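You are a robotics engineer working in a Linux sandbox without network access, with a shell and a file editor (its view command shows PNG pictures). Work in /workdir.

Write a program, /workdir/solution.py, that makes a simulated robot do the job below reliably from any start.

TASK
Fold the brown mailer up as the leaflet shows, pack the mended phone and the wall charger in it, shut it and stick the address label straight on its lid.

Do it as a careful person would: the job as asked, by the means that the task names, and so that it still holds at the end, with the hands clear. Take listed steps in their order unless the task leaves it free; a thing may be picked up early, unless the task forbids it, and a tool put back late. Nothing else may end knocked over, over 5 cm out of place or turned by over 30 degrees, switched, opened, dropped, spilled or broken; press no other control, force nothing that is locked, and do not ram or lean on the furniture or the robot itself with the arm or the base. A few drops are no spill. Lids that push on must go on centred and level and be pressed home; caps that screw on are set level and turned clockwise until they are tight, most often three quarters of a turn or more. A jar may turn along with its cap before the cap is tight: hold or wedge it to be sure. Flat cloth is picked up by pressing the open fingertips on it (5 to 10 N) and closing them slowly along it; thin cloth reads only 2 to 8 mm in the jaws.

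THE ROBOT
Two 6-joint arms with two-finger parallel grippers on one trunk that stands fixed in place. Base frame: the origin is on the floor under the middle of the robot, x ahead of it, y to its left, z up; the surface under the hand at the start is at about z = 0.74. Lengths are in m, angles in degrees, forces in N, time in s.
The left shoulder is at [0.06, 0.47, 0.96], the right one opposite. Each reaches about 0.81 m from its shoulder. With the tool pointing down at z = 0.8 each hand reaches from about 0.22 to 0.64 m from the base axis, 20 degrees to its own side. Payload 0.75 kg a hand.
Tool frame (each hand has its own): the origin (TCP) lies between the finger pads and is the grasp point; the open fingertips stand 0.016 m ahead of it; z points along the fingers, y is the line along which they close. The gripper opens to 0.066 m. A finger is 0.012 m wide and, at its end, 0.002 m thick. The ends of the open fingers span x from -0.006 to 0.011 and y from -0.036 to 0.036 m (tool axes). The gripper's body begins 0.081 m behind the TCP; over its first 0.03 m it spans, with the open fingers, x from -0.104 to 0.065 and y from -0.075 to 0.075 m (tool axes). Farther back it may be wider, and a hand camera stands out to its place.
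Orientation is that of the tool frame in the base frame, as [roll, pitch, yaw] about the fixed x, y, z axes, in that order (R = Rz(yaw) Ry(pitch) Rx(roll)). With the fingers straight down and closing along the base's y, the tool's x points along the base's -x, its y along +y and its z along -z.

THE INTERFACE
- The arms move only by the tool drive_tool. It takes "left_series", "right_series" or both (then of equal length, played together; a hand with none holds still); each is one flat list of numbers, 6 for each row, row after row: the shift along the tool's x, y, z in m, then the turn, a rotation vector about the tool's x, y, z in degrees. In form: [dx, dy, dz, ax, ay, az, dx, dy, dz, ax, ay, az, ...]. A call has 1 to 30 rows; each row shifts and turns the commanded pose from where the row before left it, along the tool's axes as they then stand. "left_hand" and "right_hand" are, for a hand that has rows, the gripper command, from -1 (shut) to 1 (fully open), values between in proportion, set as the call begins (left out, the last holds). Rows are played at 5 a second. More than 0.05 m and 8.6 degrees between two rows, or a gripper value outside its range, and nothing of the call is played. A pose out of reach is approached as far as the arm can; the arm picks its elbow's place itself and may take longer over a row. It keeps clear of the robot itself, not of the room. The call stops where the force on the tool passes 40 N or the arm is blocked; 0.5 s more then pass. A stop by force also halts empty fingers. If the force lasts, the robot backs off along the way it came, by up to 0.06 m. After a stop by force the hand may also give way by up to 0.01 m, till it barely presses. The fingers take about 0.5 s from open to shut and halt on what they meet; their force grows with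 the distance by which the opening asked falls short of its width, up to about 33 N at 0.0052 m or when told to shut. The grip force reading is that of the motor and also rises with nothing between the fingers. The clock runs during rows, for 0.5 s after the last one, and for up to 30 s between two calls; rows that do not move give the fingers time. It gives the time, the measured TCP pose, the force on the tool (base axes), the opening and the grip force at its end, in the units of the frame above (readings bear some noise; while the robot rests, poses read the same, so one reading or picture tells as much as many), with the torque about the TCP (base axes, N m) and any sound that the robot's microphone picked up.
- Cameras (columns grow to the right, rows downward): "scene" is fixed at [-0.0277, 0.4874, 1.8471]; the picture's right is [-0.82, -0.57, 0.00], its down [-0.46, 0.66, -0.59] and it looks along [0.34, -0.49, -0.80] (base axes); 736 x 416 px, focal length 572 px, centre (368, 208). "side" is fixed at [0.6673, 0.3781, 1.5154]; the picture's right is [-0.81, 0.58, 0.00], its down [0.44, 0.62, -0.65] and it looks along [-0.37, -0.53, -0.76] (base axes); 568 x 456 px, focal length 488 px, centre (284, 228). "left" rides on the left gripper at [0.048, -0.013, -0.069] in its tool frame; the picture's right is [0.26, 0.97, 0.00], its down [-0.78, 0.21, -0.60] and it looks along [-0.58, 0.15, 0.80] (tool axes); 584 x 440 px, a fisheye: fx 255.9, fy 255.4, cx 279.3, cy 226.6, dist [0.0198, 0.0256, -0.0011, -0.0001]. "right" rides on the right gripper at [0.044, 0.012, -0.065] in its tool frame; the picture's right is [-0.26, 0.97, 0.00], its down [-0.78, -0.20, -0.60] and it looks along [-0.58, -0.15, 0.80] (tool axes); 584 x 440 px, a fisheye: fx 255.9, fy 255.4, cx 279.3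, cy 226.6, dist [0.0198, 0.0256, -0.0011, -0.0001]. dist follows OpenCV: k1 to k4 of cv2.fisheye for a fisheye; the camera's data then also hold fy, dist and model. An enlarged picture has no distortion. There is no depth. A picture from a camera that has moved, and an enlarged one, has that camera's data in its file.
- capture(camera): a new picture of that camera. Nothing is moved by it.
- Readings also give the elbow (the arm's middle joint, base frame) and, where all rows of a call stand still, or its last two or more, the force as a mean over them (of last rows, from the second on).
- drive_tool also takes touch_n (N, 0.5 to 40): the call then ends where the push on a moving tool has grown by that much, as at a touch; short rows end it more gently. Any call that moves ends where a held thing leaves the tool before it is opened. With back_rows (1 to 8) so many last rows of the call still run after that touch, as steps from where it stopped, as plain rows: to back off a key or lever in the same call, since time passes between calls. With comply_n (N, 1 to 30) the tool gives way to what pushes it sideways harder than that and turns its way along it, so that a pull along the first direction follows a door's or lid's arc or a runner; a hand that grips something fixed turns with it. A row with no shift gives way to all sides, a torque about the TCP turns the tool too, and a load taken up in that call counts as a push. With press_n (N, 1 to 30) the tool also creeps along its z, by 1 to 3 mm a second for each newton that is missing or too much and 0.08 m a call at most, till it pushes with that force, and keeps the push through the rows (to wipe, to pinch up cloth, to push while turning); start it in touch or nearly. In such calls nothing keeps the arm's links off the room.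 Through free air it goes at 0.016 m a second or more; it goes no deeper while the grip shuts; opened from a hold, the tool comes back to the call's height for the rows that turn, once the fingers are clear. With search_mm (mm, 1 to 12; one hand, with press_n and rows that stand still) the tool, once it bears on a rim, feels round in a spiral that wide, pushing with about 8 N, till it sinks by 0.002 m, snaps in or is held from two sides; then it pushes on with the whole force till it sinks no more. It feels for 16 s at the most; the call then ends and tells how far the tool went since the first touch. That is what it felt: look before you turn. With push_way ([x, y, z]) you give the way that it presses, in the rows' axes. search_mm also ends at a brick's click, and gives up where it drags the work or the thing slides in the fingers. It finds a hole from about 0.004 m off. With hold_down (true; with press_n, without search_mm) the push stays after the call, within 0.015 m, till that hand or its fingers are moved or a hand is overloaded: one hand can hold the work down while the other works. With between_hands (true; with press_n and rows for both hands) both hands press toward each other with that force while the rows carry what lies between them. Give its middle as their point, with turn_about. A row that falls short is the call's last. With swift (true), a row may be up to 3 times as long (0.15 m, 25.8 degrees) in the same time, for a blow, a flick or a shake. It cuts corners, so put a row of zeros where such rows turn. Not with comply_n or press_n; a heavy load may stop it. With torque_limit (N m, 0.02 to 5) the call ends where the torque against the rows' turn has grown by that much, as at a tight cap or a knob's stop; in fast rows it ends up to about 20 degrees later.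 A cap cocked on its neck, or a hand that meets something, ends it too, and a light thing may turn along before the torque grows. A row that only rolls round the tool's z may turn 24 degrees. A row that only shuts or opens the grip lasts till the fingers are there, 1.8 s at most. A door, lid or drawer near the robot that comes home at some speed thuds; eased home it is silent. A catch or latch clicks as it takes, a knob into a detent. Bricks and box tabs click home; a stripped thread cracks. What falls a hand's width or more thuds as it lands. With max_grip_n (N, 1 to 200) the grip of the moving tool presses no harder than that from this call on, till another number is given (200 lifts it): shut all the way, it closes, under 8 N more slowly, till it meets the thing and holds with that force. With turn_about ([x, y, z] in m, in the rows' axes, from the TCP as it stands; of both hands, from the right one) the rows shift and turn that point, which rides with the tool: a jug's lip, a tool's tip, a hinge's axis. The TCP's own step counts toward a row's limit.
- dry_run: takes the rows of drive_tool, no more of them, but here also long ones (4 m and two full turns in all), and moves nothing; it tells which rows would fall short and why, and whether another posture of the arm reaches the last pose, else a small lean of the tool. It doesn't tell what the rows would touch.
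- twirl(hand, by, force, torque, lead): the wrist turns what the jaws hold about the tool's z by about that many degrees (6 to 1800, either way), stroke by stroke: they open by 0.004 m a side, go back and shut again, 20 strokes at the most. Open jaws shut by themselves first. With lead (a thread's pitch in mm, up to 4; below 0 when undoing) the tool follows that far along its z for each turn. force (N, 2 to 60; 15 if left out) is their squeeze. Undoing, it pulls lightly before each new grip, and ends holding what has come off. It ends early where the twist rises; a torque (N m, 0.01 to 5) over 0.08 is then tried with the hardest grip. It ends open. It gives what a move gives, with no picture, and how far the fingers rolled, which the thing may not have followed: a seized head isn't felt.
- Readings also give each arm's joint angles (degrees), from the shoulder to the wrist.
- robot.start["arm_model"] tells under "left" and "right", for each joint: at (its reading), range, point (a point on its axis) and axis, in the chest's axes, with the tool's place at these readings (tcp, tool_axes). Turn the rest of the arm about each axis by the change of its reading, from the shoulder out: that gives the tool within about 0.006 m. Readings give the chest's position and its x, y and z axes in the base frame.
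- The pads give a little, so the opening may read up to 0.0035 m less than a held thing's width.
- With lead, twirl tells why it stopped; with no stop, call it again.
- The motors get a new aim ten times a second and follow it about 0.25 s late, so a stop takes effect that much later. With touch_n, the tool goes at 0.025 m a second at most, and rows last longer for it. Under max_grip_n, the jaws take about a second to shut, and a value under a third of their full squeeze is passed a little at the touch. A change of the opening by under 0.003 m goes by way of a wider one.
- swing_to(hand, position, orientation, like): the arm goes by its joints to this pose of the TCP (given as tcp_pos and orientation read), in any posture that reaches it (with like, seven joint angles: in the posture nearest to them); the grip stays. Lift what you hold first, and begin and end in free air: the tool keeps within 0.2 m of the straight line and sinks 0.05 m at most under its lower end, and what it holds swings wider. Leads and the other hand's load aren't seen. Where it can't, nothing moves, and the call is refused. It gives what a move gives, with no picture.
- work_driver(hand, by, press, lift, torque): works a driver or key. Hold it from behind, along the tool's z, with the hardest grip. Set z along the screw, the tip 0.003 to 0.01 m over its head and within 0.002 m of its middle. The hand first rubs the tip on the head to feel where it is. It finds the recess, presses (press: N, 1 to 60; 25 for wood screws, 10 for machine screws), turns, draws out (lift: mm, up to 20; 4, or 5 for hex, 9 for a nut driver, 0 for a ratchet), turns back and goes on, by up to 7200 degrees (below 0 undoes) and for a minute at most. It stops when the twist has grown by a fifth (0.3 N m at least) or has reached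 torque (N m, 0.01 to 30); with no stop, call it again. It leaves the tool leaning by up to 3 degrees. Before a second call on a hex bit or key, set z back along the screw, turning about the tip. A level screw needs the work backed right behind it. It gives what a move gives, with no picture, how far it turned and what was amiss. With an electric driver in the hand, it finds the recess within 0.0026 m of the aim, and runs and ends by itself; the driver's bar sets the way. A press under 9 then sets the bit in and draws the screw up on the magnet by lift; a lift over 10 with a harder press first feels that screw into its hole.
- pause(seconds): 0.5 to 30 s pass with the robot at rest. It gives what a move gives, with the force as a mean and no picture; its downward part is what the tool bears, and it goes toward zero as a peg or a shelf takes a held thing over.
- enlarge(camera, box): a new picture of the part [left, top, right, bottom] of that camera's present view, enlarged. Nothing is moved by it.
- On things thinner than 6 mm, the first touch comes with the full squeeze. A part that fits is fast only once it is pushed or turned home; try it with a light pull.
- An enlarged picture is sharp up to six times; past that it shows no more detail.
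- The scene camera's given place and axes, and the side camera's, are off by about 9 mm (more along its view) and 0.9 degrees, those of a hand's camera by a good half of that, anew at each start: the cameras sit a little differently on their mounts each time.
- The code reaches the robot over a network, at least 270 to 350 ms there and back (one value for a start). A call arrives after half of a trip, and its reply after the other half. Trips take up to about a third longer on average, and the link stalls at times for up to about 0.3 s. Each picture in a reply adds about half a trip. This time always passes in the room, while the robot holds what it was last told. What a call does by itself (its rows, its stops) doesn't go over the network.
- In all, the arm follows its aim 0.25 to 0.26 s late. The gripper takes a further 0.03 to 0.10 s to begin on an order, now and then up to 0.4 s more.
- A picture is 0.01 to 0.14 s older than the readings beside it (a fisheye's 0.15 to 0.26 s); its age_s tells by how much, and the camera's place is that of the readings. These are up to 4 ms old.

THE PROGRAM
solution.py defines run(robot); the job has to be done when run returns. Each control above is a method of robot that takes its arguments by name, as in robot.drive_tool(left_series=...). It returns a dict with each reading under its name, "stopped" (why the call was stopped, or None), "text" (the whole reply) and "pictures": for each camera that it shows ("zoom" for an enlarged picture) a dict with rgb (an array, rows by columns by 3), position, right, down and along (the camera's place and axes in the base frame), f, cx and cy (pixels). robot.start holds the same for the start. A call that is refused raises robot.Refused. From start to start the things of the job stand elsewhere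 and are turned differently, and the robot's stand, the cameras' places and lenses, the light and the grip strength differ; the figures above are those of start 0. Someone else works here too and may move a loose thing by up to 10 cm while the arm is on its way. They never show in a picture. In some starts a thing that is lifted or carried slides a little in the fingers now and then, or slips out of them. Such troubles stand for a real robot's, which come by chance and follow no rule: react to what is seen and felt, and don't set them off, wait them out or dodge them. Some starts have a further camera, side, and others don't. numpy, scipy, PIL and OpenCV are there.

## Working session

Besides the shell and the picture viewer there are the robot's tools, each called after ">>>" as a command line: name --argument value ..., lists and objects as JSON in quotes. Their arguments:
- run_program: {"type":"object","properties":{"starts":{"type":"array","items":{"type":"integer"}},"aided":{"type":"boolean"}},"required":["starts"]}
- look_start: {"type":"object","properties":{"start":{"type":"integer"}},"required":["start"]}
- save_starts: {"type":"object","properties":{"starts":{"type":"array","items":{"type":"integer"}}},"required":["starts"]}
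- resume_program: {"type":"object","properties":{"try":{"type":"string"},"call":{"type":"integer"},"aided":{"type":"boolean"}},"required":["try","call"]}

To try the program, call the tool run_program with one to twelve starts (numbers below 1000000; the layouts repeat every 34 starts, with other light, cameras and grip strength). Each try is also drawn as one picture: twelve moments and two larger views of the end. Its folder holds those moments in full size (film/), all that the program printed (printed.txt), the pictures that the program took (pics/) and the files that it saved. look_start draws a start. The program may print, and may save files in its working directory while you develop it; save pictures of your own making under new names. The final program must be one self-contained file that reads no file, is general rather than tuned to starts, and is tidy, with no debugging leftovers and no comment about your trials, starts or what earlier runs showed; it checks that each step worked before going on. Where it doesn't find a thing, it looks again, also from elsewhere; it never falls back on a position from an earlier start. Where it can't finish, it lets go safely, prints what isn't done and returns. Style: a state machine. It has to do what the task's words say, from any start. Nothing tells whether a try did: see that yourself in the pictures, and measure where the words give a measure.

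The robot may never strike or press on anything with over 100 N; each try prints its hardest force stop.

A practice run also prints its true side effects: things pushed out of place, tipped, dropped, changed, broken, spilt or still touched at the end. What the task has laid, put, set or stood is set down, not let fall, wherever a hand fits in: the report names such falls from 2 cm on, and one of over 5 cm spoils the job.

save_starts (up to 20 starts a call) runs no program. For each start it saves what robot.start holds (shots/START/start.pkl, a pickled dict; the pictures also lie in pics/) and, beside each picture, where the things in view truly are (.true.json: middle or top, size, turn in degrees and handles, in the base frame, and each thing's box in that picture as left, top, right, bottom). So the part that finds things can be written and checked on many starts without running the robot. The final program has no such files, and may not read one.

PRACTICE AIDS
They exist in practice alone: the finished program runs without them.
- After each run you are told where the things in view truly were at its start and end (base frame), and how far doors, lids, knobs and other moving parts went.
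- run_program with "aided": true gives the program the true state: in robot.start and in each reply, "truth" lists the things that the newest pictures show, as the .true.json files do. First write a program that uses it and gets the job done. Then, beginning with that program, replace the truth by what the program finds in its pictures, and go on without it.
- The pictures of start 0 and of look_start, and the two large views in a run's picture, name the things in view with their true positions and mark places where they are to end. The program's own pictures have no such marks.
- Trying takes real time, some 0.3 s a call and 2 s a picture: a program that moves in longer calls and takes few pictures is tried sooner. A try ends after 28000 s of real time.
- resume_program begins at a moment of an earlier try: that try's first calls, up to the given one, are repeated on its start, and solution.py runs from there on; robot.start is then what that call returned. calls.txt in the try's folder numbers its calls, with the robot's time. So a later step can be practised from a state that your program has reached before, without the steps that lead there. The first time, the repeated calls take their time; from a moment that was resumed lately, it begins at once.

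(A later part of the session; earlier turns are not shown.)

```bash
cd /workdir; cat src/base.py src/motion.py
```

```text
import time

import cv2
import numpy as np
from scipy.optimize import least_squares
from scipy.spatial.transform import Rotation

SIDES = ('left', 'right')
OTHER = {'left': 'right', 'right': 'left'}
SIGN = {'left': -1, 'right': 1}
TABLE = 0.74
UP = np.array([0., 0., 1.])


class Trouble(Exception):
    """A step did not work out."""


class Slipped(Trouble):
    """What a hand held has left it."""


# ---------------------------------------------------------------- geometry

def unit(v):
    v = np.asarray(v, float)
    return v / np.linalg.norm(v)


def pose(p=(0, 0, 0), R=np.eye(3)):
    T = np.eye(4)
    T[:3, :3], T[:3, 3] = R, p
    return T


def inv(T):
    return pose(-T[:3, :3].T @ T[:3, 3], T[:3, :3].T)


def apply(T, X):
    return np.asarray(X, float) @ T[:3, :3].T + T[:3, 3]


def skew(a):
    return np.array([[0, -a[2], a[1]], [a[2], 0, -a[0]], [-a[1], a[0], 0]])


def rot(v):
    angle = np.linalg.norm(v)
    if angle < 1e-12:
        return np.eye(3)
    K = skew(np.asarray(v) / angle)
    return np.eye(3) + np.sin(angle) * K + (1 - np.cos(angle)) * K @ K


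def rotv(R):
    w = np.array([R[2, 1] - R[1, 2], R[0, 2] - R[2, 0], R[1, 0] - R[0, 1]]) / 2
    sin, cos = np.linalg.norm(w), (np.trace(R) - 1) / 2
    if cos < -0.9:
        return Rotation.from_matrix(R).as_rotvec()
    return w if sin < 1e-9 else w * np.arctan2(sin, cos) / sin


def axes(z, y):
    """The rotation with this z axis whose y axis is nearest to y."""
    z = unit(z)
    y = unit(np.asarray(y, float) - z * np.dot(y, z))
    return np.column_stack([np.cross(y, z), y, z])


def squared_up(M):
    u, _, v = np.linalg.svd(M)
    return u @ v


def between(A, B, f):
    turn = rotv(A[:3, :3].T @ B[:3, :3])
    return pose(A[:3, 3] + f * (B[:3, 3] - A[:3, 3]), A[:3, :3] @ rot(f * turn))


def apart(A, B):
    """Distance in metres and angle in degrees between two poses."""
    return np.linalg.norm(A[:3, 3] - B[:3, 3]), np.degrees(np.linalg.norm(rotv(A[:3, :3].T @ B[:3, :3])))


def raised(T, mm):
    return pose([0, 0, mm / 1000]) @ T


def backed(T, mm):
    return T @ pose([0, 0, -mm / 1000])


def sind(a):
    return np.sin(np.radians(a))


def cosd(a):
    return np.cos(np.radians(a))


# ---------------------------------------------------------------- arms

JOINTS = [0, 1, 3, 4, 5, 6]                             # the third reading is no real joint
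TIP = pose([0.003, 0, 0.016])                           # between the fingertips, from the TCP
OPEN = 0.066
GIVE = 1 / np.array([48., 265., 227., 11., 40., 10.])   # radians per N m of outer load
SAG = np.radians([0, .2, .19, 1.2, .5, 2])              # radians per N m of the arm's weight
LAG = np.radians([.27, .1, .15, .14, .17, .3])          # by friction
LOAD_LAG = np.radians([0, .115, .125, 0, 0, 0])         # by friction, per N m


class Chain:
    """Kinematics of one arm, from its joints to the point between its fingertips."""

    def __init__(self, model, chest):
        self.q0 = np.radians(model['at'])[JOINTS]
        self.limits = np.radians(model['range'])[JOINTS]
        self.points = np.array(model['point'])[JOINTS] + chest
        self.axes = np.array([unit(model['axis'][j]) for j in JOINTS])
        self.end = pose(np.array(model['tcp']) + chest, squared_up(np.array(model['tool_axes']).T)) @ TIP
        self.K = np.array([skew(a) for a in self.axes])
        self.K2 = self.K @ self.K

    def forward(self, q):
        """Pose, Jacobian and the places of the joints."""
        d = (q - self.q0)[:, None, None]
        turns = np.eye(3) + np.sin(d) * self.K + (1 - np.cos(d)) * self.K2
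        R, t, A, P = np.eye(3), np.zeros(3), np.zeros((6, 3)), np.zeros((6, 3))
        for i in range(6):
            A[i], P[i] = R @ self.axes[i], R @ self.points[i] + t
            R = R @ turns[i]
            t = P[i] - R @ self.points[i]
        T = pose(t, R) @ self.end
        return T, np.vstack([np.cross(A, T[:3, 3] - P).T, A.T]), P

    def inverse(self, T, q):
        """Joints near q for a pose, and by how much they miss it."""
        for _ in range(40):
            F, J, _ = self.forward(q)
            e = np.r_[T[:3, 3] - F[:3, 3], rotv(T[:3, :3] @ F[:3, :3].T)]
            if np.abs(e).max() < 2e-5:
                break
            d = np.linalg.solve(J.T @ J + 1e-5 * np.eye(6), J.T @ e)
            q = np.clip(q + d / max(1, np.abs(d).max() / 0.3), *self.limits.T)
        return q, np.linalg.norm(e[:3]) + 0.1 * np.linalg.norm(e[3:])

    def weight(self, q):
        """Rough torque of the arm's own weight on each joint."""
        T, J, P = self.forward(q)
        masses = ((0.8, (P[1] + P[2]) / 2, 1), (0.7, (P[2] + P[4]) / 2, 2), (0.6, apply(T, [-0.02, 0, -0.125]), 5))
        return sum(np.einsum('ij,ij->i', J[3:].T, np.cross(p - P, -9.81 * m * UP)) * (np.arange(6) <= last)
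                   for m, p, last in masses)


class Arm:
    """One arm: where it truly is, and what to command so that its soft, sticky joints get somewhere."""

    def __init__(self, side, start):
        self.side = side
        self.chain = Chain(start['arm_model'][side], np.array(start['chest position']))
        self.offset, self.base, self.mount = np.zeros(6), np.eye(4), None
        self.way, self.trim, self.force = np.zeros(6), np.zeros(6), np.zeros(3)
        self.command, self.grip = None, OPEN
        self.read(start)
        self.aim = self.q

    def read(self, reply):
        R = Rotation.from_euler('xyz', reply[self.side + '_orientation'], degrees=True).as_matrix()
        self.measured = pose(reply[self.side + '_tcp_pos'], R)
        T = self.measured @ TIP
        q = np.radians(reply[self.side + '_joint angles'])[JOINTS]
        F, J, _ = self.chain.forward(q)
        weight = np.repeat([10., 1.], 3)
        e, J = np.r_[T[:3, 3] - F[:3, 3], rotv(R @ F[:3, :3].T)] * weight, J * weight[:, None]
        self.q = q + np.linalg.solve(J.T @ J + np.eye(6), J.T @ e)
        self.gap = reply[self.side + '_finger_gap']
        self.squeeze = reply[self.side + '_finger_force']

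    def true(self, q):
        return self.base @ self.chain.forward(q + self.offset)[0]

    @property
    def T(self):
        return self.true(self.q)

    @property
    def goal(self):
        return self.true(self.aim)

    def solve(self, T, near=None):
        q, miss = self.chain.inverse(inv(self.base) @ T, (self.aim if near is None else near) + self.offset)
        q = q - self.offset
        inside = np.all(np.abs(q - self.chain.limits.mean(1)) < np.ptp(self.chain.limits, axis=1) / 2 - 0.05)
        return q if miss < 5e-4 and inside else None

    def posture(self, T):
        """Joints for a pose, with the wrist bent the usual way; None if there are none."""
        for roll, spin in ((0, 0), (0, -120), (0, 120), (60, -60), (-60, 60), (60, -150)):
            q = self.solve(T, np.radians([45, 15, 110, roll, 50, spin]))
            if q is not None and q[4] > 0.15:
                return q

    def along(self, path):
        aims = [self.aim]
        for T in path:
            aims.append(self.solve(T, aims[-1]))
            if aims[-1] is None:
                raise Trouble(f'the {self.side} hand cannot reach {np.round(T[:3, 3], 3)}')
        return aims[1:]

    def drive(self, q, force):
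        """Joint command under which the arm comes to rest at q while it pushes with a force."""
        weight, load = self.chain.weight(q), -self.chain.forward(q)[1][:3].T @ force
        return q - SAG * weight - GIVE * load + self.way * (LAG + LOAD_LAG * np.abs(weight)) + self.trim


class Hands:
    """Moves both arms through true poses of their fingertips."""

    def __init__(self, robot):
        self.robot = robot
        self.arm = {side: Arm(side, robot.start) for side in SIDES}

    def take(self, reply):
        if 'left_tcp_pos' in reply:
            for arm in self.arm.values():
                arm.read(reply)
        return reply

    def swing(self, side, q):
        """Go by the joints; this also makes the robot's commanded pose known."""
        arm = self.arm[side]
        arm.way, arm.trim, arm.force = np.zeros(6), np.zeros(6), np.zeros(3)
        command = arm.drive(q, arm.force)
        T = arm.chain.forward(command)[0] @ inv(TIP)
        self.take(self.robot.swing_to(
            hand=side, position=T[:3, 3].tolist(), like=np.insert(np.degrees(command), 2, 0).tolist(),
            orientation=Rotation.from_matrix(T[:3, :3]).as_euler('xyz', degrees=True).tolist()))
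        arm.command, arm.aim = T, q

    def go(self, step=0.03, turn=7., grip=None, force=None, **options):
        """Lead the named hands together through their poses; step and turn are the most per row."""
        ways = {s: options.pop(s) for s in SIDES if s in options}
        ways = {s: w if isinstance(w, list) else [w] for s, w in ways.items()}
        for side in list(grip or ()) + list(force or ()):
            ways.setdefault(side, [self.arm[side].goal])
        legs = max(len(w) for w in ways.values())
        ways = {s: [self.arm[s].goal] + w + w[-1:] * (legs - len(w)) for s, w in ways.items()}
        paths = {s: [] for s in ways}
        for i in range(legs):
            n = max(np.divide(apart(w[i], w[i + 1]), (step, turn)).max() for w in ways.values())
            n = max(1, int(np.ceil(n - 1e-6)))
            for s, w in ways.items():
                paths[s] += [between(w[i], w[i + 1], (k + 1) / n) for k in range(n)]
        return self.lead({s: self.arm[s].along(path) for s, path in paths.items()}, grip, force, **options)

    def lead(self, aims, grip=None, force=None, free=False, wait=0, sliding=False, **options):
        """Lead the hands through joint angles; a new force to push with comes on by degrees."""
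        commands = {s: [] for s in aims}
        for s, path in aims.items():
            arm = self.arm[s]
            push = np.array((force or {}).get(s, arm.force), float)
            before = arm.q if free else arm.aim
            arm.trim = arm.trim * (not free)
            for k, q in enumerate(path):
                arm.way = np.clip(arm.way + (q - before) / np.radians(0.06), -1, 1)
                driven, before = arm.drive(q, arm.force + (push - arm.force) * (k + 1) / len(path)), q
                commands[s].append(arm.chain.forward(driven)[0] @ inv(TIP))
            arm.aim, arm.force = path[-1], push
        for s, gap in (grip or {}).items():
            self.arm[s].grip = gap
            options[s + '_hand'] = float(np.clip(2 * gap / OPEN - 1, -1, 1))
            options.setdefault('max_grip_n', 200)
        for _ in range(4):
            try:
                return self.play(commands, wait, options)
            except Slipped:
                if not sliding:
                    raise
                commands = {s: c[-1:] for s, c in commands.items()}
                for s in aims:
                    self.arm[s].aim = aims[s][-1]

    def play(self, commands, wait, options):
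        rows = {s: [] for s in commands}
        for targets in zip(*commands.values()):
            starts = [self.arm[s].command for s in commands]
            n = int(max(np.divide(apart(A, B), (0.0495, 8.5)).max() for A, B in zip(starts, targets))) + 1
            for s, A, B in zip(commands, starts, targets):
                for k in range(n):
                    D = inv(between(A, B, k / n)) @ between(A, B, (k + 1) / n)
                    rows[s] += D[:3, 3].tolist() + np.degrees(rotv(D[:3, :3])).tolist()
                self.arm[s].command = B
        rows = {s: r + [0.] * 6 * wait for s, r in rows.items()}
        for i in range(0, max(map(len, rows.values())), 180):
            self.drive({s: r[i:i + 180] for s, r in rows.items()}, options)

    def drive(self, rows, options):
        reply = self.take(self.robot.drive_tool(**{s + '_series': r for s, r in rows.items()}, **options))
        why = reply['stopped'] or next((f'{k}: {v}' for k, v in reply.items() if 'out of reach' in k), None)
        if why:
            for side in rows:
                self.swing(side, self.arm[side].q)
            raise (Slipped if 'left the tool' in why else Trouble)(why)

    def close(self, side, gap, most=200, wait=2):
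        """Set a hand's opening while it stands still."""
        self.arm[side].grip = gap
        try:
            self.drive({side: [0.] * 6 * wait}, {side + '_hand': 2 * gap / OPEN - 1, 'max_grip_n': most})
        except Slipped:
            pass
        return self.arm[side].gap

    def error(self, side):
        return self.arm[side].goal[:3, 3] - self.arm[side].T[:3, 3]

    def settle(self, *sides, within=0.001, tries=3):
        """Correct what is left between the hands and their goals."""
        for _ in range(tries):
            off = [s for s in sides if np.linalg.norm(self.error(s)) > within]
            if not off:
                break
            for s in off:
                arm = self.arm[s]
                miss = arm.aim - arm.q
                miss = miss * (np.abs(miss) > np.radians(0.03))
                same = miss * arm.way > 0
                arm.trim = arm.trim + np.where(same, 0.9, 0.3) * miss
                arm.way = np.where(miss == 0, arm.way / 2, np.clip(arm.way * same + miss / np.radians(0.12), -1, 1))
            self.go(**{s: self.arm[s].goal for s in off})
```

```bash
cd /workdir; cat src/shape.py src/vis0.py src/bench.py
```

```text
# ---------------------------------------------------------------- the gripper's shape

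def block(x, y, back):
    return [(-1, 0, 0, -x[0]), (1, 0, 0, x[1]), (0, -1, 0, -y[0]), (0, 1, 0, y[1]), (0, 0, 1, -back[0]), (0, 0, -1, back[1])]


def solid(planes):
    planes = np.array(planes, float)
    return planes / np.linalg.norm(planes[:, :3], axis=1)[:, None] * [1, 1, 1, 0.001]


FINGER = solid(block((-23, 30), (0, 27), (0, 87)) + [(0, 1, .47, 2), (1, 0, .35, 5), (-1, 0, .35, 5)])
PALM_BLOCKS = [((-23, 30), (-77, 77), (87, 110)), ((-116, -68), (-24, 24), (107, 150)), ((33, 60), (-35, 35), (82, 110)),
               ((-70, 36), (-36, 36), (110, 240))]
PALM = [solid(block(*b)) for b in PALM_BLOCKS]


def lattice(*spans, step):
    """Points on the faces of a block."""
    lines = [np.linspace(a, b, int(np.ceil((b - a) / step)) + 1) for a, b in spans]
    X = np.stack(np.meshgrid(*lines), -1).reshape(-1, 3)
    return X[((X == X.min(0)) | (X == X.max(0))).any(1)]


PALM_POINTS = np.vstack([lattice(*b, step=20) for b in PALM_BLOCKS]) * [.001, .001, -.001]
FINGER_POINTS = np.array([(x * min(5 + .35 * d, 26), y * min(2 + .47 * d, 27), -d)
                          for d in (15, 30, 45, 60, 75) for x in (-1, 1) for y in (0, 1)]) / 1000


def hand_points(T, gap):
    finger = FINGER_POINTS + [0, gap / 2, 0]
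    return apply(T, np.vstack([finger, finger * [1, -1, 1], PALM_POINTS]))


def hand_distance(T, gap, X, fingers=True):
    """Roughly how far each point is from a gripper at pose T."""
    L = apply(inv(T), X)
    parts = [(L, part) for part in PALM]
    if fingers:
        parts.append((np.column_stack([L[:, 0], np.abs(L[:, 1]) - gap / 2, L[:, 2]]), FINGER))
    return np.min([(Y @ part[:, :3].T - part[:, 3]).max(1) for Y, part in parts], axis=0)
CARD=0.0026
def mirror(pts): return pts+[(-u,v) for u,v in pts[::-1]]
def build_panels():
    P={}
    def add(name,parent,pivot,axis,poly):
        poly=np.array(poly,float)/1000
        if np.sum(poly[:,0]*np.roll(poly[:,1],-1)-poly[:,1]*np.roll(poly[:,0],-1))<0: poly=poly[::-1]
        P[name]=dict(parent=parent,pivot=np.array([pivot[0]/1000,pivot[1]/1000,CARD/2]),axis=np.array([*axis,0.]),poly=poly)
    add('floor',None,(0,0),(1,0),mirror([(88.3,-51.5),(88.3,51.5)]))
    add('front','floor',(0,-51.5),(-1,0),mirror([(0.01,-100.3),(5.1,-101.7),(8.8,-105.4),(10.2,-110.4),(85,-110.4),(85,-51.5)]))
    add('back','floor',(0,51.5),(1,0),mirror([(85,51.5),(85,110.6)]))
    add('lid','back',(0,110.6),(1,0),mirror([(77,110.6),(77,210.2)]))
    add('tuck','lid',(0,210.2),(1,0),mirror([(72.1,210.2),(72.1,240.7),(70.5,249),(65.7,256.3),(58.5,261),(50,262.7)]))
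    for s,n in ((-1,'L'),(1,'R')):
        f=lambda pts,t=1:[(s*u,t*v) for u,v in pts]
        add('outer'+n,'floor',(s*88.3,0),(0,-s),f([(88.3,-51.5),(93,-52.8),(147.3,-52.8),(147.3,52.8),(93,52.8),(88.3,51.5)]))
        add('top'+n,'outer'+n,(s*147.3,0),(0,-s),f([(147.3,-48.6),(154.1,-48.6),(154.1,48.6),(147.3,48.6)]))
        add('inner'+n,'top'+n,(s*154.1,0),(0,-s),f([(154.1,-48.6),(209.6,-45.5),(209.6,-9.1),(212.6,-7),(212.6,7),(209.6,9.1),(209.6,45.5),(154.1,48.6)]))
        ear=[(85,107.8),(107.7,106.7),(131.5,92.7),(131.5,59.2),(127.3,55),(85,54.5)]
        add('fear'+n,'front',(s*85,0),(0,-s),f(ear,-1))
        add('bear'+n,'back',(s*85,0),(0,-s),f(ear))
        add('wing'+n,'lid',(s*77,0),(0,-s),f([(77,203.3),(126.3,186.2),(126.3,155),(115,136.7),(101.5,122.7),(91.5,117),(77,113.7)]))
    return P
PANELS=build_panels(); NAMES=list(PANELS); HINGES=NAMES[1:]
SLOTS=[np.array([(s*u,v) for u,v in ((78.8,-10.9),(78.8,10.9),(83.4,10.9),(83.4,-10.9))][::s])/1000 for s in (-1,1)]
def panel_poses(ang):
    out={'floor':np.eye(4)}
    for n in HINGES:
        p=PANELS[n]; R=rot(p['axis']*np.radians(ang.get(n,0.)))
        out[n]=out[p['parent']]@pose(p['pivot']-R@p['pivot'],R)
    return out
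def apply(T,X): return X@T[:3,:3].T+T[:3,3]
def inv(T): return pose(-T[:3,:3].T@T[:3,3],T[:3,:3].T)
def build_samples(step=0.004):
    rows=[]
    for k,n in enumerate(NAMES):
        own=PANELS[n]; creases=[m for m in HINGES if m==n or PANELS[m]['parent']==n]
        for poly in [own['poly']]+(SLOTS if n=='floor' else []):
            for a,b in zip(poly,np.roll(poly,-1,0)):
                L=np.linalg.norm(b-a)
                if L<0.0035: continue
                t=(b-a)/L; m=max(1,int(round(L/step)))
                for f in (np.arange(m)+.5)/m:
                    x=a+f*(b-a); crease=-1
                    for c in creases:
                        h=PANELS[c]; d=x-h['pivot'][:2]
                        if abs(d[0]*h['axis'][1]-d[1]*h['axis'][0])<1e-4: crease=NAMES.index(c)
                    rows.append([k,*x,t[1],-t[0],crease])
    r=np.array(rows); return r[:,0].astype(int),r[:,1:3],r[:,3:5],r[:,5].astype(int)
S_PANEL,S_XY,S_OUT,S_CREASE=build_samples()
def inside(poly,xy):
    a=poly[None]; b=np.roll(poly,-1,0)[None]; x=xy[:,:1]; y=xy[:,1:2]
    cross=((a[...,1]>y)!=(b[...,1]>y))&(x<a[...,0]+(y-a[...,1])*(b[...,0]-a[...,0])/(b[...,1]-a[...,1]+1e-12))
    return cross.sum(1)%2==1
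class Picture:
    def __init__(s,p):
        s.rgb=p['rgb']; s.f=np.array([p['f'],p.get('fy',p['f'])]); s.c=np.array([p['cx'],p['cy']]); s.dist=p.get('dist') if p.get('model')=='fisheye' else None
        u,_,v=np.linalg.svd(np.column_stack([p['right'],p['down'],p['along']])); s.T=pose(p['position'],u@v)
        s.img=cv2.GaussianBlur(s.rgb.astype(np.float32),(0,0),0.7); s.h,s.w=s.rgb.shape[:2]
    def project(s,X):
        if s.dist is None: return X[:,:2]/np.maximum(X[:,2:],1e-3)*s.f+s.c-0.5
        r=np.maximum(np.hypot(X[:,0],X[:,1]),1e-9); t=np.arctan2(r,X[:,2]); k=s.dist; t2=t*t
        return X[:,:2]*(t*(1+t2*(k[0]+t2*(k[1]+t2*(k[2]+t2*k[3]))))/r)[:,None]*s.f+s.c-0.5
    def rays(s,px):
        m=(np.asarray(px,float)+0.5-s.c)/s.f
        if s.dist is None: X=np.column_stack([m,np.ones(len(m))]); return X/np.linalg.norm(X,axis=1)[:,None]
        d=np.maximum(np.linalg.norm(m,axis=1),1e-9); t=d.copy(); k=s.dist
        for _ in range(12): t2=t*t; t=d/(1+t2*(k[0]+t2*(k[1]+t2*(k[2]+t2*k[3]))))
        return np.column_stack([m*(np.sin(t)/d)[:,None],np.cos(t)])
    def within(s,X,px,m=4):
        ok=(px[:,0]>m)&(px[:,1]>m)&(px[:,0]<s.w-m)&(px[:,1]<s.h-m)&(X[:,2]>0.01)
        if s.dist is not None: ok&=np.linalg.norm(px-s.c,axis=1)<0.48*s.w
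        return ok
    def sample(s,px,img=None):
        return cv2.remap(s.img if img is None else img,px[...,0].astype(np.float32),px[...,1].astype(np.float32),cv2.INTER_LINEAR,borderMode=cv2.BORDER_REPLICATE)
def warmth(c): return (c[...,0]-c[...,2])/(c[...,0]+c[...,2]+20)
def outline(ang,eye,occ=()):
    """Visible edge samples, in the box frame: points, outward directions, sample numbers."""
    Ts=panel_poses(ang); A=np.array([Ts[n] for n in NAMES])
    facing=np.einsum('kj,kj->k',A[:,:3,2],eye-A[:,:3,3])-CARD/2
    loc=np.column_stack([S_XY,np.where(facing[S_PANEL]>0,CARD,0)])
    X=np.einsum('nij,nj->ni',A[S_PANEL,:3,:3],loc)+A[S_PANEL,:3,3]
    O=np.einsum('nij,nj->ni',A[S_PANEL,:3,:2],S_OUT)
    ray=eye-X; dist=np.linalg.norm(ray,axis=1)
    ok=(np.abs(facing[S_PANEL])>0.12*dist)&(S_CREASE<0)
    for k,n in enumerate(NAMES):
        L=(X-A[k,:3,3])@A[k,:3,:3]; e=(eye-A[k,:3,3])@A[k,:3,:3]
        zf=CARD if facing[k]>0 else 0
        t=(zf-L[:,2])/(e[2]-L[:,2]+1e-12); i=np.flatnonzero(ok&(S_PANEL!=k)&(t*dist>0.001)&(t<1))
        if len(i): ok[i[inside(PANELS[n]['poly'],L[i,:2]+t[i,None]*(e[:2]-L[i,:2]))]]=False
    i=np.flatnonzero(ok); return X[i],O[i],i,loc[i]
def find_edges(pic,px,nrm,reach):
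    k=np.arange(-reach-5,reach+5.01); prof=pic.sample(px[:,None]+k[None,:,None]*nrm[:,None])
    red=prof[...,0]; w=warmth(prof)
    g=(red[:,4:-6]-red[:,6:-4])/(red[:,3:-7]+25)
    inner=np.minimum(w[:,2:-8],w[:,:-10]); outer=np.minimum(w[:,8:-2],w[:,10:])
    score=np.clip(g,0,None)*np.clip((inner-0.08)/0.08,0,1)*(red[:,2:-8]>45)
    peak=(g>=np.roll(g,1,1))&(g>=np.roll(g,-1,1)); peak[:,[0,-1]]=False
    score=np.minimum(score,0.2)*peak*(score>0.05)*np.exp(-0.5*(k[5:-5]/reach)**2)
    j=score.argmax(1); n=np.arange(len(px)); ok=score[n,j]>0; j=np.clip(j,1,g.shape[1]-2)
    a,b,c=g[n,j-1],g[n,j],g[n,j+1]
    return k[5:-5][j]+np.clip(0.5*(a-c)/np.minimum(a-2*b+c,-1e-6),-.5,.5),ok
def fit_camera(pic,T,ang,reaches=(30,20,12,8,5,3,3),sig=(0.01,0.06),mask=None):
    """T: camera pose in the box frame."""
    T0=T.copy()
    for reach in reaches:
        X,O,idx,_=outline(ang,T[:3,3]); W=inv(T); C=apply(W,X); px=pic.project(C)
        Tn=np.cross(O,[0,0,1]); tp=pic.project(apply(W,X+1e-4*Tn))-px; op=pic.project(apply(W,X+1e-4*O))-px
        nrm=tp[:,::-1]*[1,-1]/np.linalg.norm(tp,axis=1)[:,None]; nrm*=np.sign((nrm*op).sum(1))[:,None]
        ok=pic.within(C,px)
        if mask is not None: ok&=pic.sample(px[None],mask)[0]==0
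        X,px,nrm,idx=X[ok],px[ok],nrm[ok],idx[ok]; nv=len(X)
        d,ok=find_edges(pic,px,nrm,reach); X,tgt,nrm,idx=X[ok],(px+d[:,None]*nrm)[ok],nrm[ok],idx[ok]
        for it in range(5):
            C=apply(inv(T),X); px=pic.project(C); r=((px-tgt)*nrm).sum(1)
            G=np.column_stack([((pic.project(C+1e-5*e)-px)*nrm).sum(1)/1e-5 for e in np.eye(3)])
            J=-np.hstack([G,np.cross(C,G)]); sc=max(0.5,reach/3/(1+it/2)); w=1/(1+(r/sc)**2)**2/max(1,reach/4)**2
            D=inv(T0)@T; e0=np.r_[D[:3,3],rotv(D[:3,:3])]; Pw=1/np.repeat(sig,3)**2
            H=J.T@(J*w[:,None])+np.diag(Pw); dx=-np.linalg.solve(H,J.T@(w*r)+Pw*e0); T=T@pose(dx[:3],rot(dx[3:]))
    return T,dict(n=nv,good=int((np.abs(r)<1).sum()),H=H,px=px,r=r,idx=idx,X=X,nrm=nrm)
def draw(pic,T,ang,info=None,scale=1):
    im=cv2.resize(pic.rgb,None,fx=scale,fy=scale,interpolation=cv2.INTER_CUBIC); X,O,idx,_=outline(ang,T[:3,3]); C=apply(inv(T),X); px=pic.project(C)
    for p in px[pic.within(C,px)]: cv2.circle(im,tuple(((p+.5)*scale).astype(int)),1,(255,0,0),-1)
    if info:
        for p in info['px'][np.abs(info['r'])<1]: cv2.circle(im,tuple(((p+.5)*scale).astype(int)),1,(0,255,0),-1)
    return im
def coarse_turn(pic,T,ang,span=9,step=1.5):
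    """Turn the camera to where the outline has card inside and table outside."""
    X,O,_,_=outline(ang,T[:3,3]); X,O=X[::2],O[::2]; w=warmth(pic.img)
    m=cv2.GaussianBlur((((w>0.1)&(pic.img[...,0]>50))*1.0-(w<-0.15)).astype(np.float32),(0,0),3)
    W=inv(T); d=0.03*np.linalg.norm(X-T[:3,3],axis=1)[:,None]; A=apply(W,X-O*d); Bq=apply(W,X+O*d); best=(-1e9,None)
    for c in (-5,0,5):
        for a in np.arange(-span,span+.01,step):
            for b in np.arange(-span,span+.01,step):
                R=rot(np.radians([a,b,c])); Ca=A@R; pa=pic.project(Ca); pb=pic.project(Bq@R); ok=pic.within(Ca,pa)
                v=pic.sample(np.stack([pa,pb]),m); sc=(np.minimum(v[0],-v[1])*ok).clip(0).sum()
                if sc>best[0]: best=(sc,R)
    return T@pose([0,0,0],best[1])
def build_fill(step=0.008):
    out={}
    for n in NAMES:
        poly=PANELS[n]['poly']; lo,hi=poly.min(0),poly.max(0)
        G=np.stack(np.meshgrid(*[np.arange(a+step/2,b,step) for a,b in zip(lo,hi)]),-1).reshape(-1,2)
        xy=np.vstack([G[inside(poly,G)],S_XY[S_PANEL==NAMES.index(n)][::2]]); out[n]=np.column_stack([xy,np.full(len(xy),CARD/2)])
    return out
FILL=build_fill()
def card_points(B,ang,names=NAMES):
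    Ts=panel_poses(ang); return np.vstack([apply(B@Ts[n],FILL[n]) for n in names])

# ---------------------------------------------------------------- moving about the bench

def placed(box, side, tip, lean=(0, 0), spin=-90, finger=None, gap=66, low=False):
    """A hand pose in the mailer's frame (mm), written for the right hand and mirrored for the left.

    lean: to where the hand leans from its tip, along u and v; spin: on which side its camera is;
    finger: the tip is that of the finger on this side; low: the tip's lowest corner counts."""
    mirror = np.array([SIGN[side], 1, 1])
    z = -unit([*np.tan(np.radians(lean)), 1]) * mirror
    R = axes(z, np.cross(-UP, np.array([cosd(spin), sind(spin), 0]) * mirror))
    p = np.array(tip, float) * mirror / 1000
    if finger is not None:
        p -= R[:, 1] * np.sign(R[:, 1] @ (np.array([*finger, 0]) * mirror)) * gap / 2000
    if low:
        p[2] += 0.005 * abs(R[2, 0]) + 0.002 * abs(R[2, 1])
    return box @ pose(p, R)


class Bench(Hands):
    """Both hands, with what is known of the mailer and of the things round it."""

    def __init__(self, robot):
        super().__init__(robot)
        self.box, self.folds = None, dict.fromkeys(HINGES, 0.)
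        self.things = np.zeros((0, 3))

    def at(self, side, *args, **kwargs):
        return placed(self.box, side, *args, **kwargs)

    def room(self, T, gap, X):
        """The least distance of a hand from the points X, from the table and from the robot's stand."""
        P = hand_points(T, gap)
        stand = np.maximum(P[:, 0] - 0.18, P[:, 2] - 0.862).min()
        near = X[np.abs(X - apply(T, [0, 0, -0.1])).max(1) < 0.2]
        return min(P[:, 2].min() - TABLE, stand, hand_distance(T, gap, near).min(initial=1))

    def round_about(self, side):
        other = self.arm[OTHER[side]]
        card = [] if self.box is None else [card_points(self.box, self.folds)]
        return np.vstack([self.things, hand_points(other.T, other.gap)] + card)

    def parking(self, side, T=None):
        T = self.arm[side].goal if T is None else T
        return pose([0.29, -0.24 * SIGN[side], TABLE + 0.17], axes([0.1, 0.25 * SIGN[side], -1], T[:3, 1]))

    def travel(self, side, T, gap=None):
        """Take a hand to a pose by a way that is clear, and set its opening."""
        arm = self.arm[side]
        gap = arm.grip if gap is None else gap
        A, goal, X = arm.goal, arm.posture(T), self.round_about(side)
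        if goal is None:
            raise Trouble(f'the {side} hand cannot reach {np.round(T[:3, 3], 3)}')
        width = max(gap, arm.gap)
        ends = [self.room(A, width, X), self.room(T, width, X)]
        over = lambda P, h: raised(P, max(0, h - (P[2, 3] - TABLE) * 1000))
        ways = [[]] + [[over(A, h), over(T, h)] for h in (60, 110, 160)]
        for h in (0, 110, 160):
            for back in (0, 50):
                ways.append([over(backed(A, back), h), self.parking(side, A), self.parking(side, T), over(backed(T, back), h)])
        best, most = None, -0.004
        for way in ways:
            stops = [arm.aim] + [arm.posture(P) for P in way] + [goal]
            if any(q is None for q in stops):
                continue
            path = []
            for a, b in zip(stops, stops[1:]):
                n = max(np.abs(b - a).max() / 0.13, apart(arm.true(a), arm.true(b))[0] / 0.03)
                path += list(np.linspace(a, b, int(np.ceil(n)) + 1)[1:])
            spare = 1
            for P in map(arm.true, path):
                need = min(0.02, *(e + 0.15 * apart(P, E)[0] for e, E in zip(ends, (A, T))))
                spare = min(spare, self.room(P, width, X) - need)
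            if spare > most:
                best, most = path or [goal], spare
            if most > -0.001:
                break
        if best is None:
            raise Trouble(f'the {side} hand finds no clear way to {np.round(T[:3, 3], 3)}')
        self.lead({side: best}, {side: gap}, {side: np.zeros(3)}, free=True, wait=1)

    def park(self, side):
        self.travel(side, self.parking(side, pose(R=axes(-UP, [0, 1, 0]))))

    def press(self, force, gap=0, **spots):
        """Set shut fingers on these spots and bear down."""
        for side, T in spots.items():
            self.travel(side, raised(T, 16), gap)
        self.go(**{s: [raised(T, h) for h in (6, 2, -1.5)] for s, T in spots.items()}, step=0.005)
        self.go(force={s: -force * UP for s in spots}, wait=1)

    def ease(self, *sides):
        """Stop pushing, so that the hands stay where they are."""
        for s in sides:
            self.arm[s].trim = np.zeros(6)
        self.lead({s: [self.arm[s].q] for s in sides}, force={s: np.zeros(3) for s in sides})

    def lift_off(self, *sides, by=25):
        self.ease(*sides)
        self.go(**{s: [raised(self.arm[s].goal, h) for h in (5, by)] for s in sides}, step=0.012)
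```

```bash
cd /workdir; cat src/fold.py src/dev3.py src/cal12.py; cat tools/plan.py
```

```text
# ---------------------------------------------------------------- the job

class Job(Bench):

    def drag(self, target, spots=((115, 20), (115, 20))):
        weight = 6
        self.press(weight, **{s: self.at(s, [*p, 2.6], (20, -10), low=True) for s, p in zip(SIDES, spots)})
        D = target @ inv(self.box)
        now = {s: self.arm[s].goal for s in SIDES}
        to = {s: pose(apply(D, T[:3, 3]), T[:3, :3]) for s, T in now.items()}
        self.go(force={s: weight * (0.25 * unit(to[s][:3, 3] - now[s][:3, 3]) - UP) for s in SIDES})
        self.go(**to, step=0.012)
        self.box = target
        self.settle(*SIDES, within=0.005, tries=2)
        self.lift_off(*SIDES)

    def place(self):
        self.look()
        self.drag(pose([.368, -.05, TABLE], rot([0, 0, np.radians(-103)])))
        for s in SIDES:
            self.park(s)
        return 'raise_front'

    def raise_front(self):
        """Grip the front wall between its crease and its edge, and lever it up."""
        self.look()
        s = self.main = 'right'
        tilt, v = -3.5, -51.3
        at = lambda z, lean, v=-52.3, gap=66: self.at(s, [28, v, z], (0, lean), 0, (0, 1), gap)
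        self.travel(s, at(16, tilt, v), OPEN)
        self.go(**{s: at(7, tilt, v)}, step=0.004)
        self.settle(s)
        self.go(**{s: at(1.5, tilt, v)}, step=0.003)
        self.go(force={s: -17 * UP}, wait=1)
        self.st('down', s)  #dev
        gap = self.close(s, 0.045, 15, wait=7) * 1000
        self.st('squeezed', s)  #dev
        if gap > 58:
            self.close(s, 0.045, 25, wait=4)
            gap = self.close(s, 0.045, 15) * 1000
            self.st('squeezed', s)  #dev
        while gap > 46:
            self.go(**{s: [at(1.5, a, gap=gap) for a in range(3, 28, 6)]}, turn=7)
            if self.arm[s].gap < gap / 1000 - 0.006:
                self.st('slipped', s)  #dev
                self.close(s, OPEN)
                self.lift_off(s)
                return 'raise_front'
            self.go(**{s: [at(1.5, a, gap=gap) for a in range(33, 54, 5)]}, turn=6, force={s: -12 * UP})
            self.st('turned', s)  #dev
            self.go(**{s: at(1.5, 53, -51.5)}, grip={s: OPEN}, force={s: -10 * UP}, wait=1)
            self.go(**{s: [at(1.5, a, -51.5) for a in range(45, -1, -5)]}, turn=6)
            gap = self.close(s, 0.042, 7, wait=7) * 1000
            self.st('squeezed', s)  #dev
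        self.go(force={s: -3 * UP})
        self.close(s, 0, wait=5)
        self.folds['front'] = 90
        self.st('pinched', s)  #dev
        return 'crease_back'

    def crease_back(self):
        """With the back wall held flat, tip the floor up by the front wall."""
        s, o = self.main, OTHER[self.main]
        self.look()
        grasp = inv(self.box) @ self.arm[s].T
        self.go(**{s: pose([.32, -.04, TABLE], rot([0, 0, np.radians(-96)])) @ grasp}, step=0.015, force={s: np.zeros(3)})
        self.look()
        grasp = inv(self.box) @ self.arm[s].T
        self.press(12, **{o: self.at(o, [45, 95, 2.6], (25, 8), low=True)})
        self.st('held')  #dev
        at = lambda a: self.box @ pose([grasp[0, 3], 0.0515 - 0.103 * cosd(a), 0.103 * sind(a) + .001], grasp[:3, :3])
        self.go(**{s: [at(a) for a in range(4, 85, 8)]}, step=0.016)
        self.st('tipped')  #dev
        self.go(**{s: [at(a) for a in (70, 55, 40)]}, step=0.016)
        self.ease(o)
        self.go(**{o: self.at(o, [110, 60, 110], (25, 0)), s: at(20)}, step=0.02)
        self.go(**{s: [at(a) for a in (10, 0)]}, step=0.016)
        self.st('lowered')  #dev
        self.go(grip={s: 0.03}, wait=1)
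        self.go(**{s: self.at(s, [35, -80, 75], (0, 0), 0)}, grip={s: 0.05})
        return 'stand_front'

    def stand_front(self):
        """Push the front wall over with the floor held down."""
        s, o = self.main, OTHER[self.main]
        self.look()
        self.press(16, **{o: self.at(o, [42, 32, 2.6], (22, 0), -90, low=True)})
        self.st('held')  #dev
        at = lambda a: self.at(s, [25, -51.5 - 45 * cosd(a) - 6 * sind(a), 45 * sind(a) - 3 * cosd(a) + 1], (22, np.interp(a, [40, 100], [-8, -15])))
        a0 = self.folds['front'] - 12
        self.travel(s, at(a0) @ pose([0.012, 0, 0]), 0)
        self.settle(s, within=0.002)
        for a in (90, 120, 140, 150, 160):  #dev
            push = 2.5 * self.box[:3, :3] @ [0, sind(a), cosd(a)]
            self.go(**{s: [at(x) for x in np.linspace(a0, a, 4)]}, step=0.012, force={s: push, o: -16 * UP - push * [.3, .3, 0]})  #dev
            a0 = a  #dev
            self.st('front')  #dev
        self.shot('side', [0, 0, 50], 250)  #dev
        self.go(**{s: [at(x) for x in np.linspace(a, 75, 8)]}, force={s: np.zeros(3), o: -16 * UP})
        self.go(**{s: raised(at(75), 40)})
        self.lift_off(o)
        return 'stand_back'

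    def stand_back(self):
        """Push the lid over from behind, so far that the back wall stays upright."""
        s, o = self.main, OTHER[self.main]
        self.look()
        self.st('start')  #dev
        self.press(15, gap=0.06, **{o: self.at(o, [160, 0, 2.6], (25, 0), 180, low=True)})

        def at(a):
            r, lean = np.interp(a, [85, 140], [180, 70]), np.interp(a, [70, 125], [58, 20])
            return self.at(s, [np.interp(a, [85, 140], [45, 10]), 51.5 + r * cosd(a) + 6 * sind(a), r * sind(a) - 3 * cosd(a)], (lean, np.interp(a, [70, 110], [0, 10])), -90)
        a0 = self.folds['back'] - 9
        self.travel(s, backed(at(a0), 45), 0)
        self.go(**{s: at(a0)}, step=0.015)
        for a in (90, 120, 140, 150, 160):  #dev
            self.go(**{s: [at(x) for x in np.linspace(a0, a, 7)]}, step=0.025)  #dev
            a0 = a  #dev
            self.look()  #dev
            self.st('back', s)  #dev
        self.shot('side', [0, 0, 50], 250)  #dev
        self.go(**{s: [at(x) for x in np.linspace(a, 72, 12)]})
        self.go(**{s: backed(at(72), 80)})
        self.lift_off(o)
        self.look()
        self.st('done')  #dev
        self.shot('side', [0, 0, 50], 250)  #dev
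        return 'fold_ears'

import pickle
np.set_printoptions(precision=4,suppress=True,linewidth=170)
_out=[]
def print(*a): _out.append(' '.join(str(x) for x in a))
SHORT={'back wall':'back','front wall':'front','tuck flap':'tuck','lid':'lid'}
for _n,_s in (('left','L'),('right','R')):
    SHORT.update({_n+' '+a:b+_s for a,b in (('outer wall','outer'),('wall top','top'),('inner wall','inner'),('front ear','fear'),('back ear','bear'),('lid wing','wing'))})
class Spy:
    def __init__(s,robot):
        s.r=robot; s.start=robot.start; s.Refused=robot.Refused; s.log=[('',robot.start)]; s.truth={}; s.tag=''; s.note(robot.start); s.n=0; s.snaps={}
        if 'arm_model' not in s.start: s.start={**s.start,**RESUME[2]}
    def note(s,r):
        for t in r.get('truth') or []: s.truth[t['name'].replace('brown mailer ','')]=t
        s.seen={t['name'].replace('brown mailer ','') for t in r.get('truth') or []}
        if 't' in r: s.t=r['t']
        for k in r:
            if 'sound' in k or 'heard' in k: print('  SOUND',r[k])
        if r.get('stopped'): print('  STOP',r['stopped'][:110])
    def __getattr__(s,n):
        def f(**k):
            r=getattr(s.r,n)(**k); s.log.append((s.tag,r,n,k)); s.note(r); s.n+=1; return r
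        return f
    def ang(s): return {SHORT[k]:v['now'] for k,v in s.truth.items() if k in SHORT}
    def box(s):
        A=[];Bp=[]
        for n,t in s.truth.items():
            if n not in s.seen: continue
            sg=-1 if 'left' in n else 1; n=n.replace('left ','').replace('right ','')
            c={'outer wall':(88.3,0),'back wall':(0,51.5),'front wall':(0,-51.5)}.get(n)
            if c: A.append((sg*c[0]/1000,c[1]/1000)); Bp.append(t['pivot'][:2])
            if n=='brown mailer': A.append((0,0)); Bp.append(t['centre'][:2])
        m=s.truth['brown mailer']
        if len(A)<3: return pose([*m['centre'][:2],.74],rot([0,0,np.radians(m['yaw'])]))
        A=np.array(A)@[1,1j];Bp=np.array(Bp)@[1,1j]; a=np.angle(np.sum((Bp-Bp.mean())*np.conj(A-A.mean()))); t=Bp.mean()-A.mean()*np.exp(1j*a)
        return pose([t.real,t.imag,.74],rot([0,0,a]))
class Dev(Job):
    def __init__(s,robot):
        Job.__init__(s,robot); s.cams={c:{**v,'rgb':np.zeros(v['rgb'].shape[:2]+(0,))} for c,v in robot.start.get('pictures',{}).items() if c in ('scene','side')}
        s.state='place'
        if RESUME:
            arms,d,robot.truth=pickle.loads(RESUME[1]); robot.n=RESUME[0]; robot.note(robot.start); s.__dict__.update(d)
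            for h,a in s.arm.items(): a.__dict__.update(arms[h])
            return
        for h,a in s.arm.items():
            a.offset,X,a.base=CAL[h]; a.mount=inv(TIP)@X; s.swing(h,a.posture(s.parking(h,pose(R=axes(-UP,[0,1,0])))))
    def snap(s): s.robot.snaps[s.robot.n]=pickle.dumps(({h:{k:v for k,v in a.__dict__.items() if k!='chain'} for h,a in s.arm.items()},{k:v for k,v in s.__dict__.items() if k not in ('arm','robot')},s.robot.truth))
    def look(s):
        r=s.robot; r.tag='look'
        for c in s.cams: s.take(r.capture(camera=c))
        s.box=r.box(); s.folds.update(r.ang())
    def st(s,tag='',*hs):
        o=''
        for h in hs or SIDES:
            a=s.arm[h]; g=apply(inv(s.box)@a.goal,[0,0,0])*1000; p=apply(inv(s.box)@a.T,[0,0,0])*1000
            o+=f" {h[0]} {p[0]:.0f},{p[1]:.0f},{p[2]:.1f} e({p[0]-g[0]:.0f},{p[1]-g[1]:.0f},{p[2]-g[2]:.1f}) g{a.gap*1000:.1f}/{a.squeeze:.0f}"
        r=s.robot; s.snap(); D=inv(s.box)@r.box(); tilt=r.truth['brown mailer']['tilt']; now=r.ang(); last=s.__dict__.setdefault('shown',{})
        print(f"#{r.n} {tag}{o} box({D[0,3]*1000:.0f},{D[1,3]*1000:.0f},{np.degrees(np.arctan2(D[1,0],D[0,0])):.0f}{',t%d'%tilt if tilt else ''})",' '.join(f"{k}={v:.0f}" for k,v in now.items() if abs(v-last.get(k,0))>1.5))
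        last.update({k:v for k,v in now.items() if abs(v-last.get(k,0))>1.5})
    def shot(s,c,p=None,w=250,tag=''):
        s.robot.tag='S'+tag
        if c=='side' and c not in s.cams: c='scene'
        if p is None: return s.take(s.robot.capture(camera=c))
        cam=s.cams[c]; p=apply(s.box,np.array(p)/1000); d=p-cam['position']; z=d@cam['along']; q=np.array([cam['cx']+cam['f']*(d@cam['right'])/z, cam['cy']+cam['f']*(d@cam['down'])/z]); H,W=cam['rgb'].shape[:2]
        w=min(w/1000*cam['f']/z,W/2-1); h=w*H/W; x=np.clip(q[0],w,W-w); y=np.clip(q[1],h,H-h)
        return s.take(s.robot.enlarge(camera=c,box=[int(x-w),int(y-h),int(x+w),int(y+h)]))
def run(robot):
    robot=Spy(robot); job=Dev(robot)
    try:
        if START: job.state=START
        while job.state not in (STOP,None):
            job.snap(); print(f'== #{robot.n} {job.state}'); job.state=getattr(job,job.state)()
        job.snap(); print(f'== #{robot.n} {job.state}',{k:round(v) for k,v in robot.ang().items() if abs(v)>1})
    except Exception:
        import traceback; print(traceback.format_exc()[-700:])
    finally:
        pickle.dump(robot.log,open('log.pkl','wb')); pickle.dump(robot.snaps,open('snaps.pkl','wb')); open('out.txt','w').write('\n'.join(_out)+'\n')
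CAL={'left':(np.array([-0.001807, 0.008044, -0.004628, 0.001402, 0.005498, 0.102144]),np.array([[0.262576, -0.777437, -0.571529, 0.04493], [0.964911, 0.211099, 0.156155, -0.016737], [-0.000751, -0.592477, 0.805587, -0.070393], [0.0, 0.0, 0.0, 1.0]]),np.array([[0.999979, 0.002117, -0.006187, 0.004969], [-0.002119, 0.999998, -0.000287, 0.00022], [0.006186, 0.0003, 0.999981, -0.001377], [0.0, 0.0, 0.0, 1.0]])),'right':(np.array([-0.021899, -0.001024, -0.013182, 0.072854, 0.026291, -0.016998]),np.array([[-0.260061, -0.767645, -0.585739, 0.040038], [0.965521, -0.214115, -0.148069, 0.007311], [-0.011751, -0.60405, 0.79686, -0.059299], [0.0, 0.0, 0.0, 1.0]]),np.array([[0.999999, 0.000252, 0.001174, -0.00082], [-0.000246, 0.999986, -0.005304, 0.002669], [-0.001176, 0.005304, 0.999985, -0.001932], [0.0, 0.0, 0.0, 1.0]]))}
MODEL={'arm_model': {'left': {'at': [54.65, 29.93, 0.01, 55.28, 0.01, 96.22, 54.3], 'range': [[-175.0, 175.0], [-104.0, 70.0], [0.0, 0.0], [2.0, 178.0], [-175.0, 175.0], [-105.0, 126.0], [-175.0, 175.0]], 'point': [[0.06, 0.47, -0.0481], [0.06, 0.47, 0.0], [0.06, 0.47, 0.0], [0.1765, 0.3058, 0.2303], [0.2918, 0.1433, 0.247], [0.3494, 0.062, 0.2554], [0.3479, 0.0641, 0.1506]], 'axis': [[0.0, 0.0, -1.0], [0.8156, 0.5786, 0.0], [0.0, 0.0, 0.0], [0.8156, 0.5786, 0.0], [-0.5766, 0.8128, -0.0836], [0.8156, 0.5786, -0.0003], [0.0146, -0.0202, 0.9997]], 'slides': [False, False, False, False, False, False, False], 'tcp': [0.3466, 0.066, 0.0557], 'tool_axes': [[-0.9999, 0.0052, 0.014], [0.0054, 0.9998, 0.0201], [-0.0138, 0.0202, -0.9997]]}, 'right': {'at': [39.03, 1.0, 0.0, 88.14, -0.02, 91.97, 38.79], 'range': [[-175.0, 175.0], [-104.0, 70.0], [0.0, 0.0], [2.0, 178.0], [-175.0, 175.0], [-105.0, 126.0], [-175.0, 175.0]], 'point': [[0.06, -0.47, -0.048], [0.06, -0.47, 0.0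], [0.06, -0.47, 0.0], [0.1103, -0.4292, 0.2989], [0.2657, -0.3033, 0.3019], [0.3433, -0.2403, 0.3034], [0.3418, -0.2416, 0.1987]], 'axis': [[0.0, 0.0, 1.0], [-0.6298, 0.7768, 0.0], [0.0, 0.0, 0.0], [-0.6298, 0.7768, 0.0], [0.7767, 0.6297, 0.015], [-0.6298, 0.7768, -0.0004], [-0.0148, -0.0125, -0.9998]], 'slides': [False, False, False, False, False, False, False], 'tcp': [0.3405, -0.2428, 0.1037], 'tool_axes': [[-0.9999, -0.0033, 0.014], [-0.0035, 0.9999, -0.0125], [-0.014, -0.0125, -0.9998]]}}, 'chest position': [-0.0001, -0.0, 0.96]}
import sys; RESUME=None
for f in ('base','motion','shape','vis0','bench','cal12'): exec(open(f'/workdir/src/{f}.py').read())
import pickle
np.set_printoptions(precision=0,suppress=True,linewidth=170)
class R_: start=pickle.load(open('/workdir/shots/12/start.pkl','rb'))
g=Bench(R_)
def setbox(x,y,yaw): g.box=pose([x,y,TABLE],rot([0,0,np.radians(yaw)]))
setbox(.36,-.03,-90)
def ik(s,T):
    q=g.arm[s].posture(T)
    return None if q is None else np.degrees(q)
def report(tag,ang,B=None,**hands):
    X=card_points(g.box if B is None else B,ang); o=tag
    for s,(T,gap) in hands.items():
        Pts=hand_points(T,gap); low=Pts[Pts[:,2]<.862]
        o+=f' | {s[0]} q{ik(s,T)} card {hand_distance(T,gap,X,False).min()*1000:.0f} tab {(Pts[40:,2].min()-TABLE)*1000:.0f} x {low[:,0].min()*1000 if len(low) else 999:.0f}'
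    if len(hands)==2:
        (A,a),(Bq,b)=hands.values(); o+=f' | hh {min(hand_distance(A,a,hand_points(Bq,b)).min(),hand_distance(Bq,b,hand_points(A,a)).min())*1000:.0f}'
    print(o)
```

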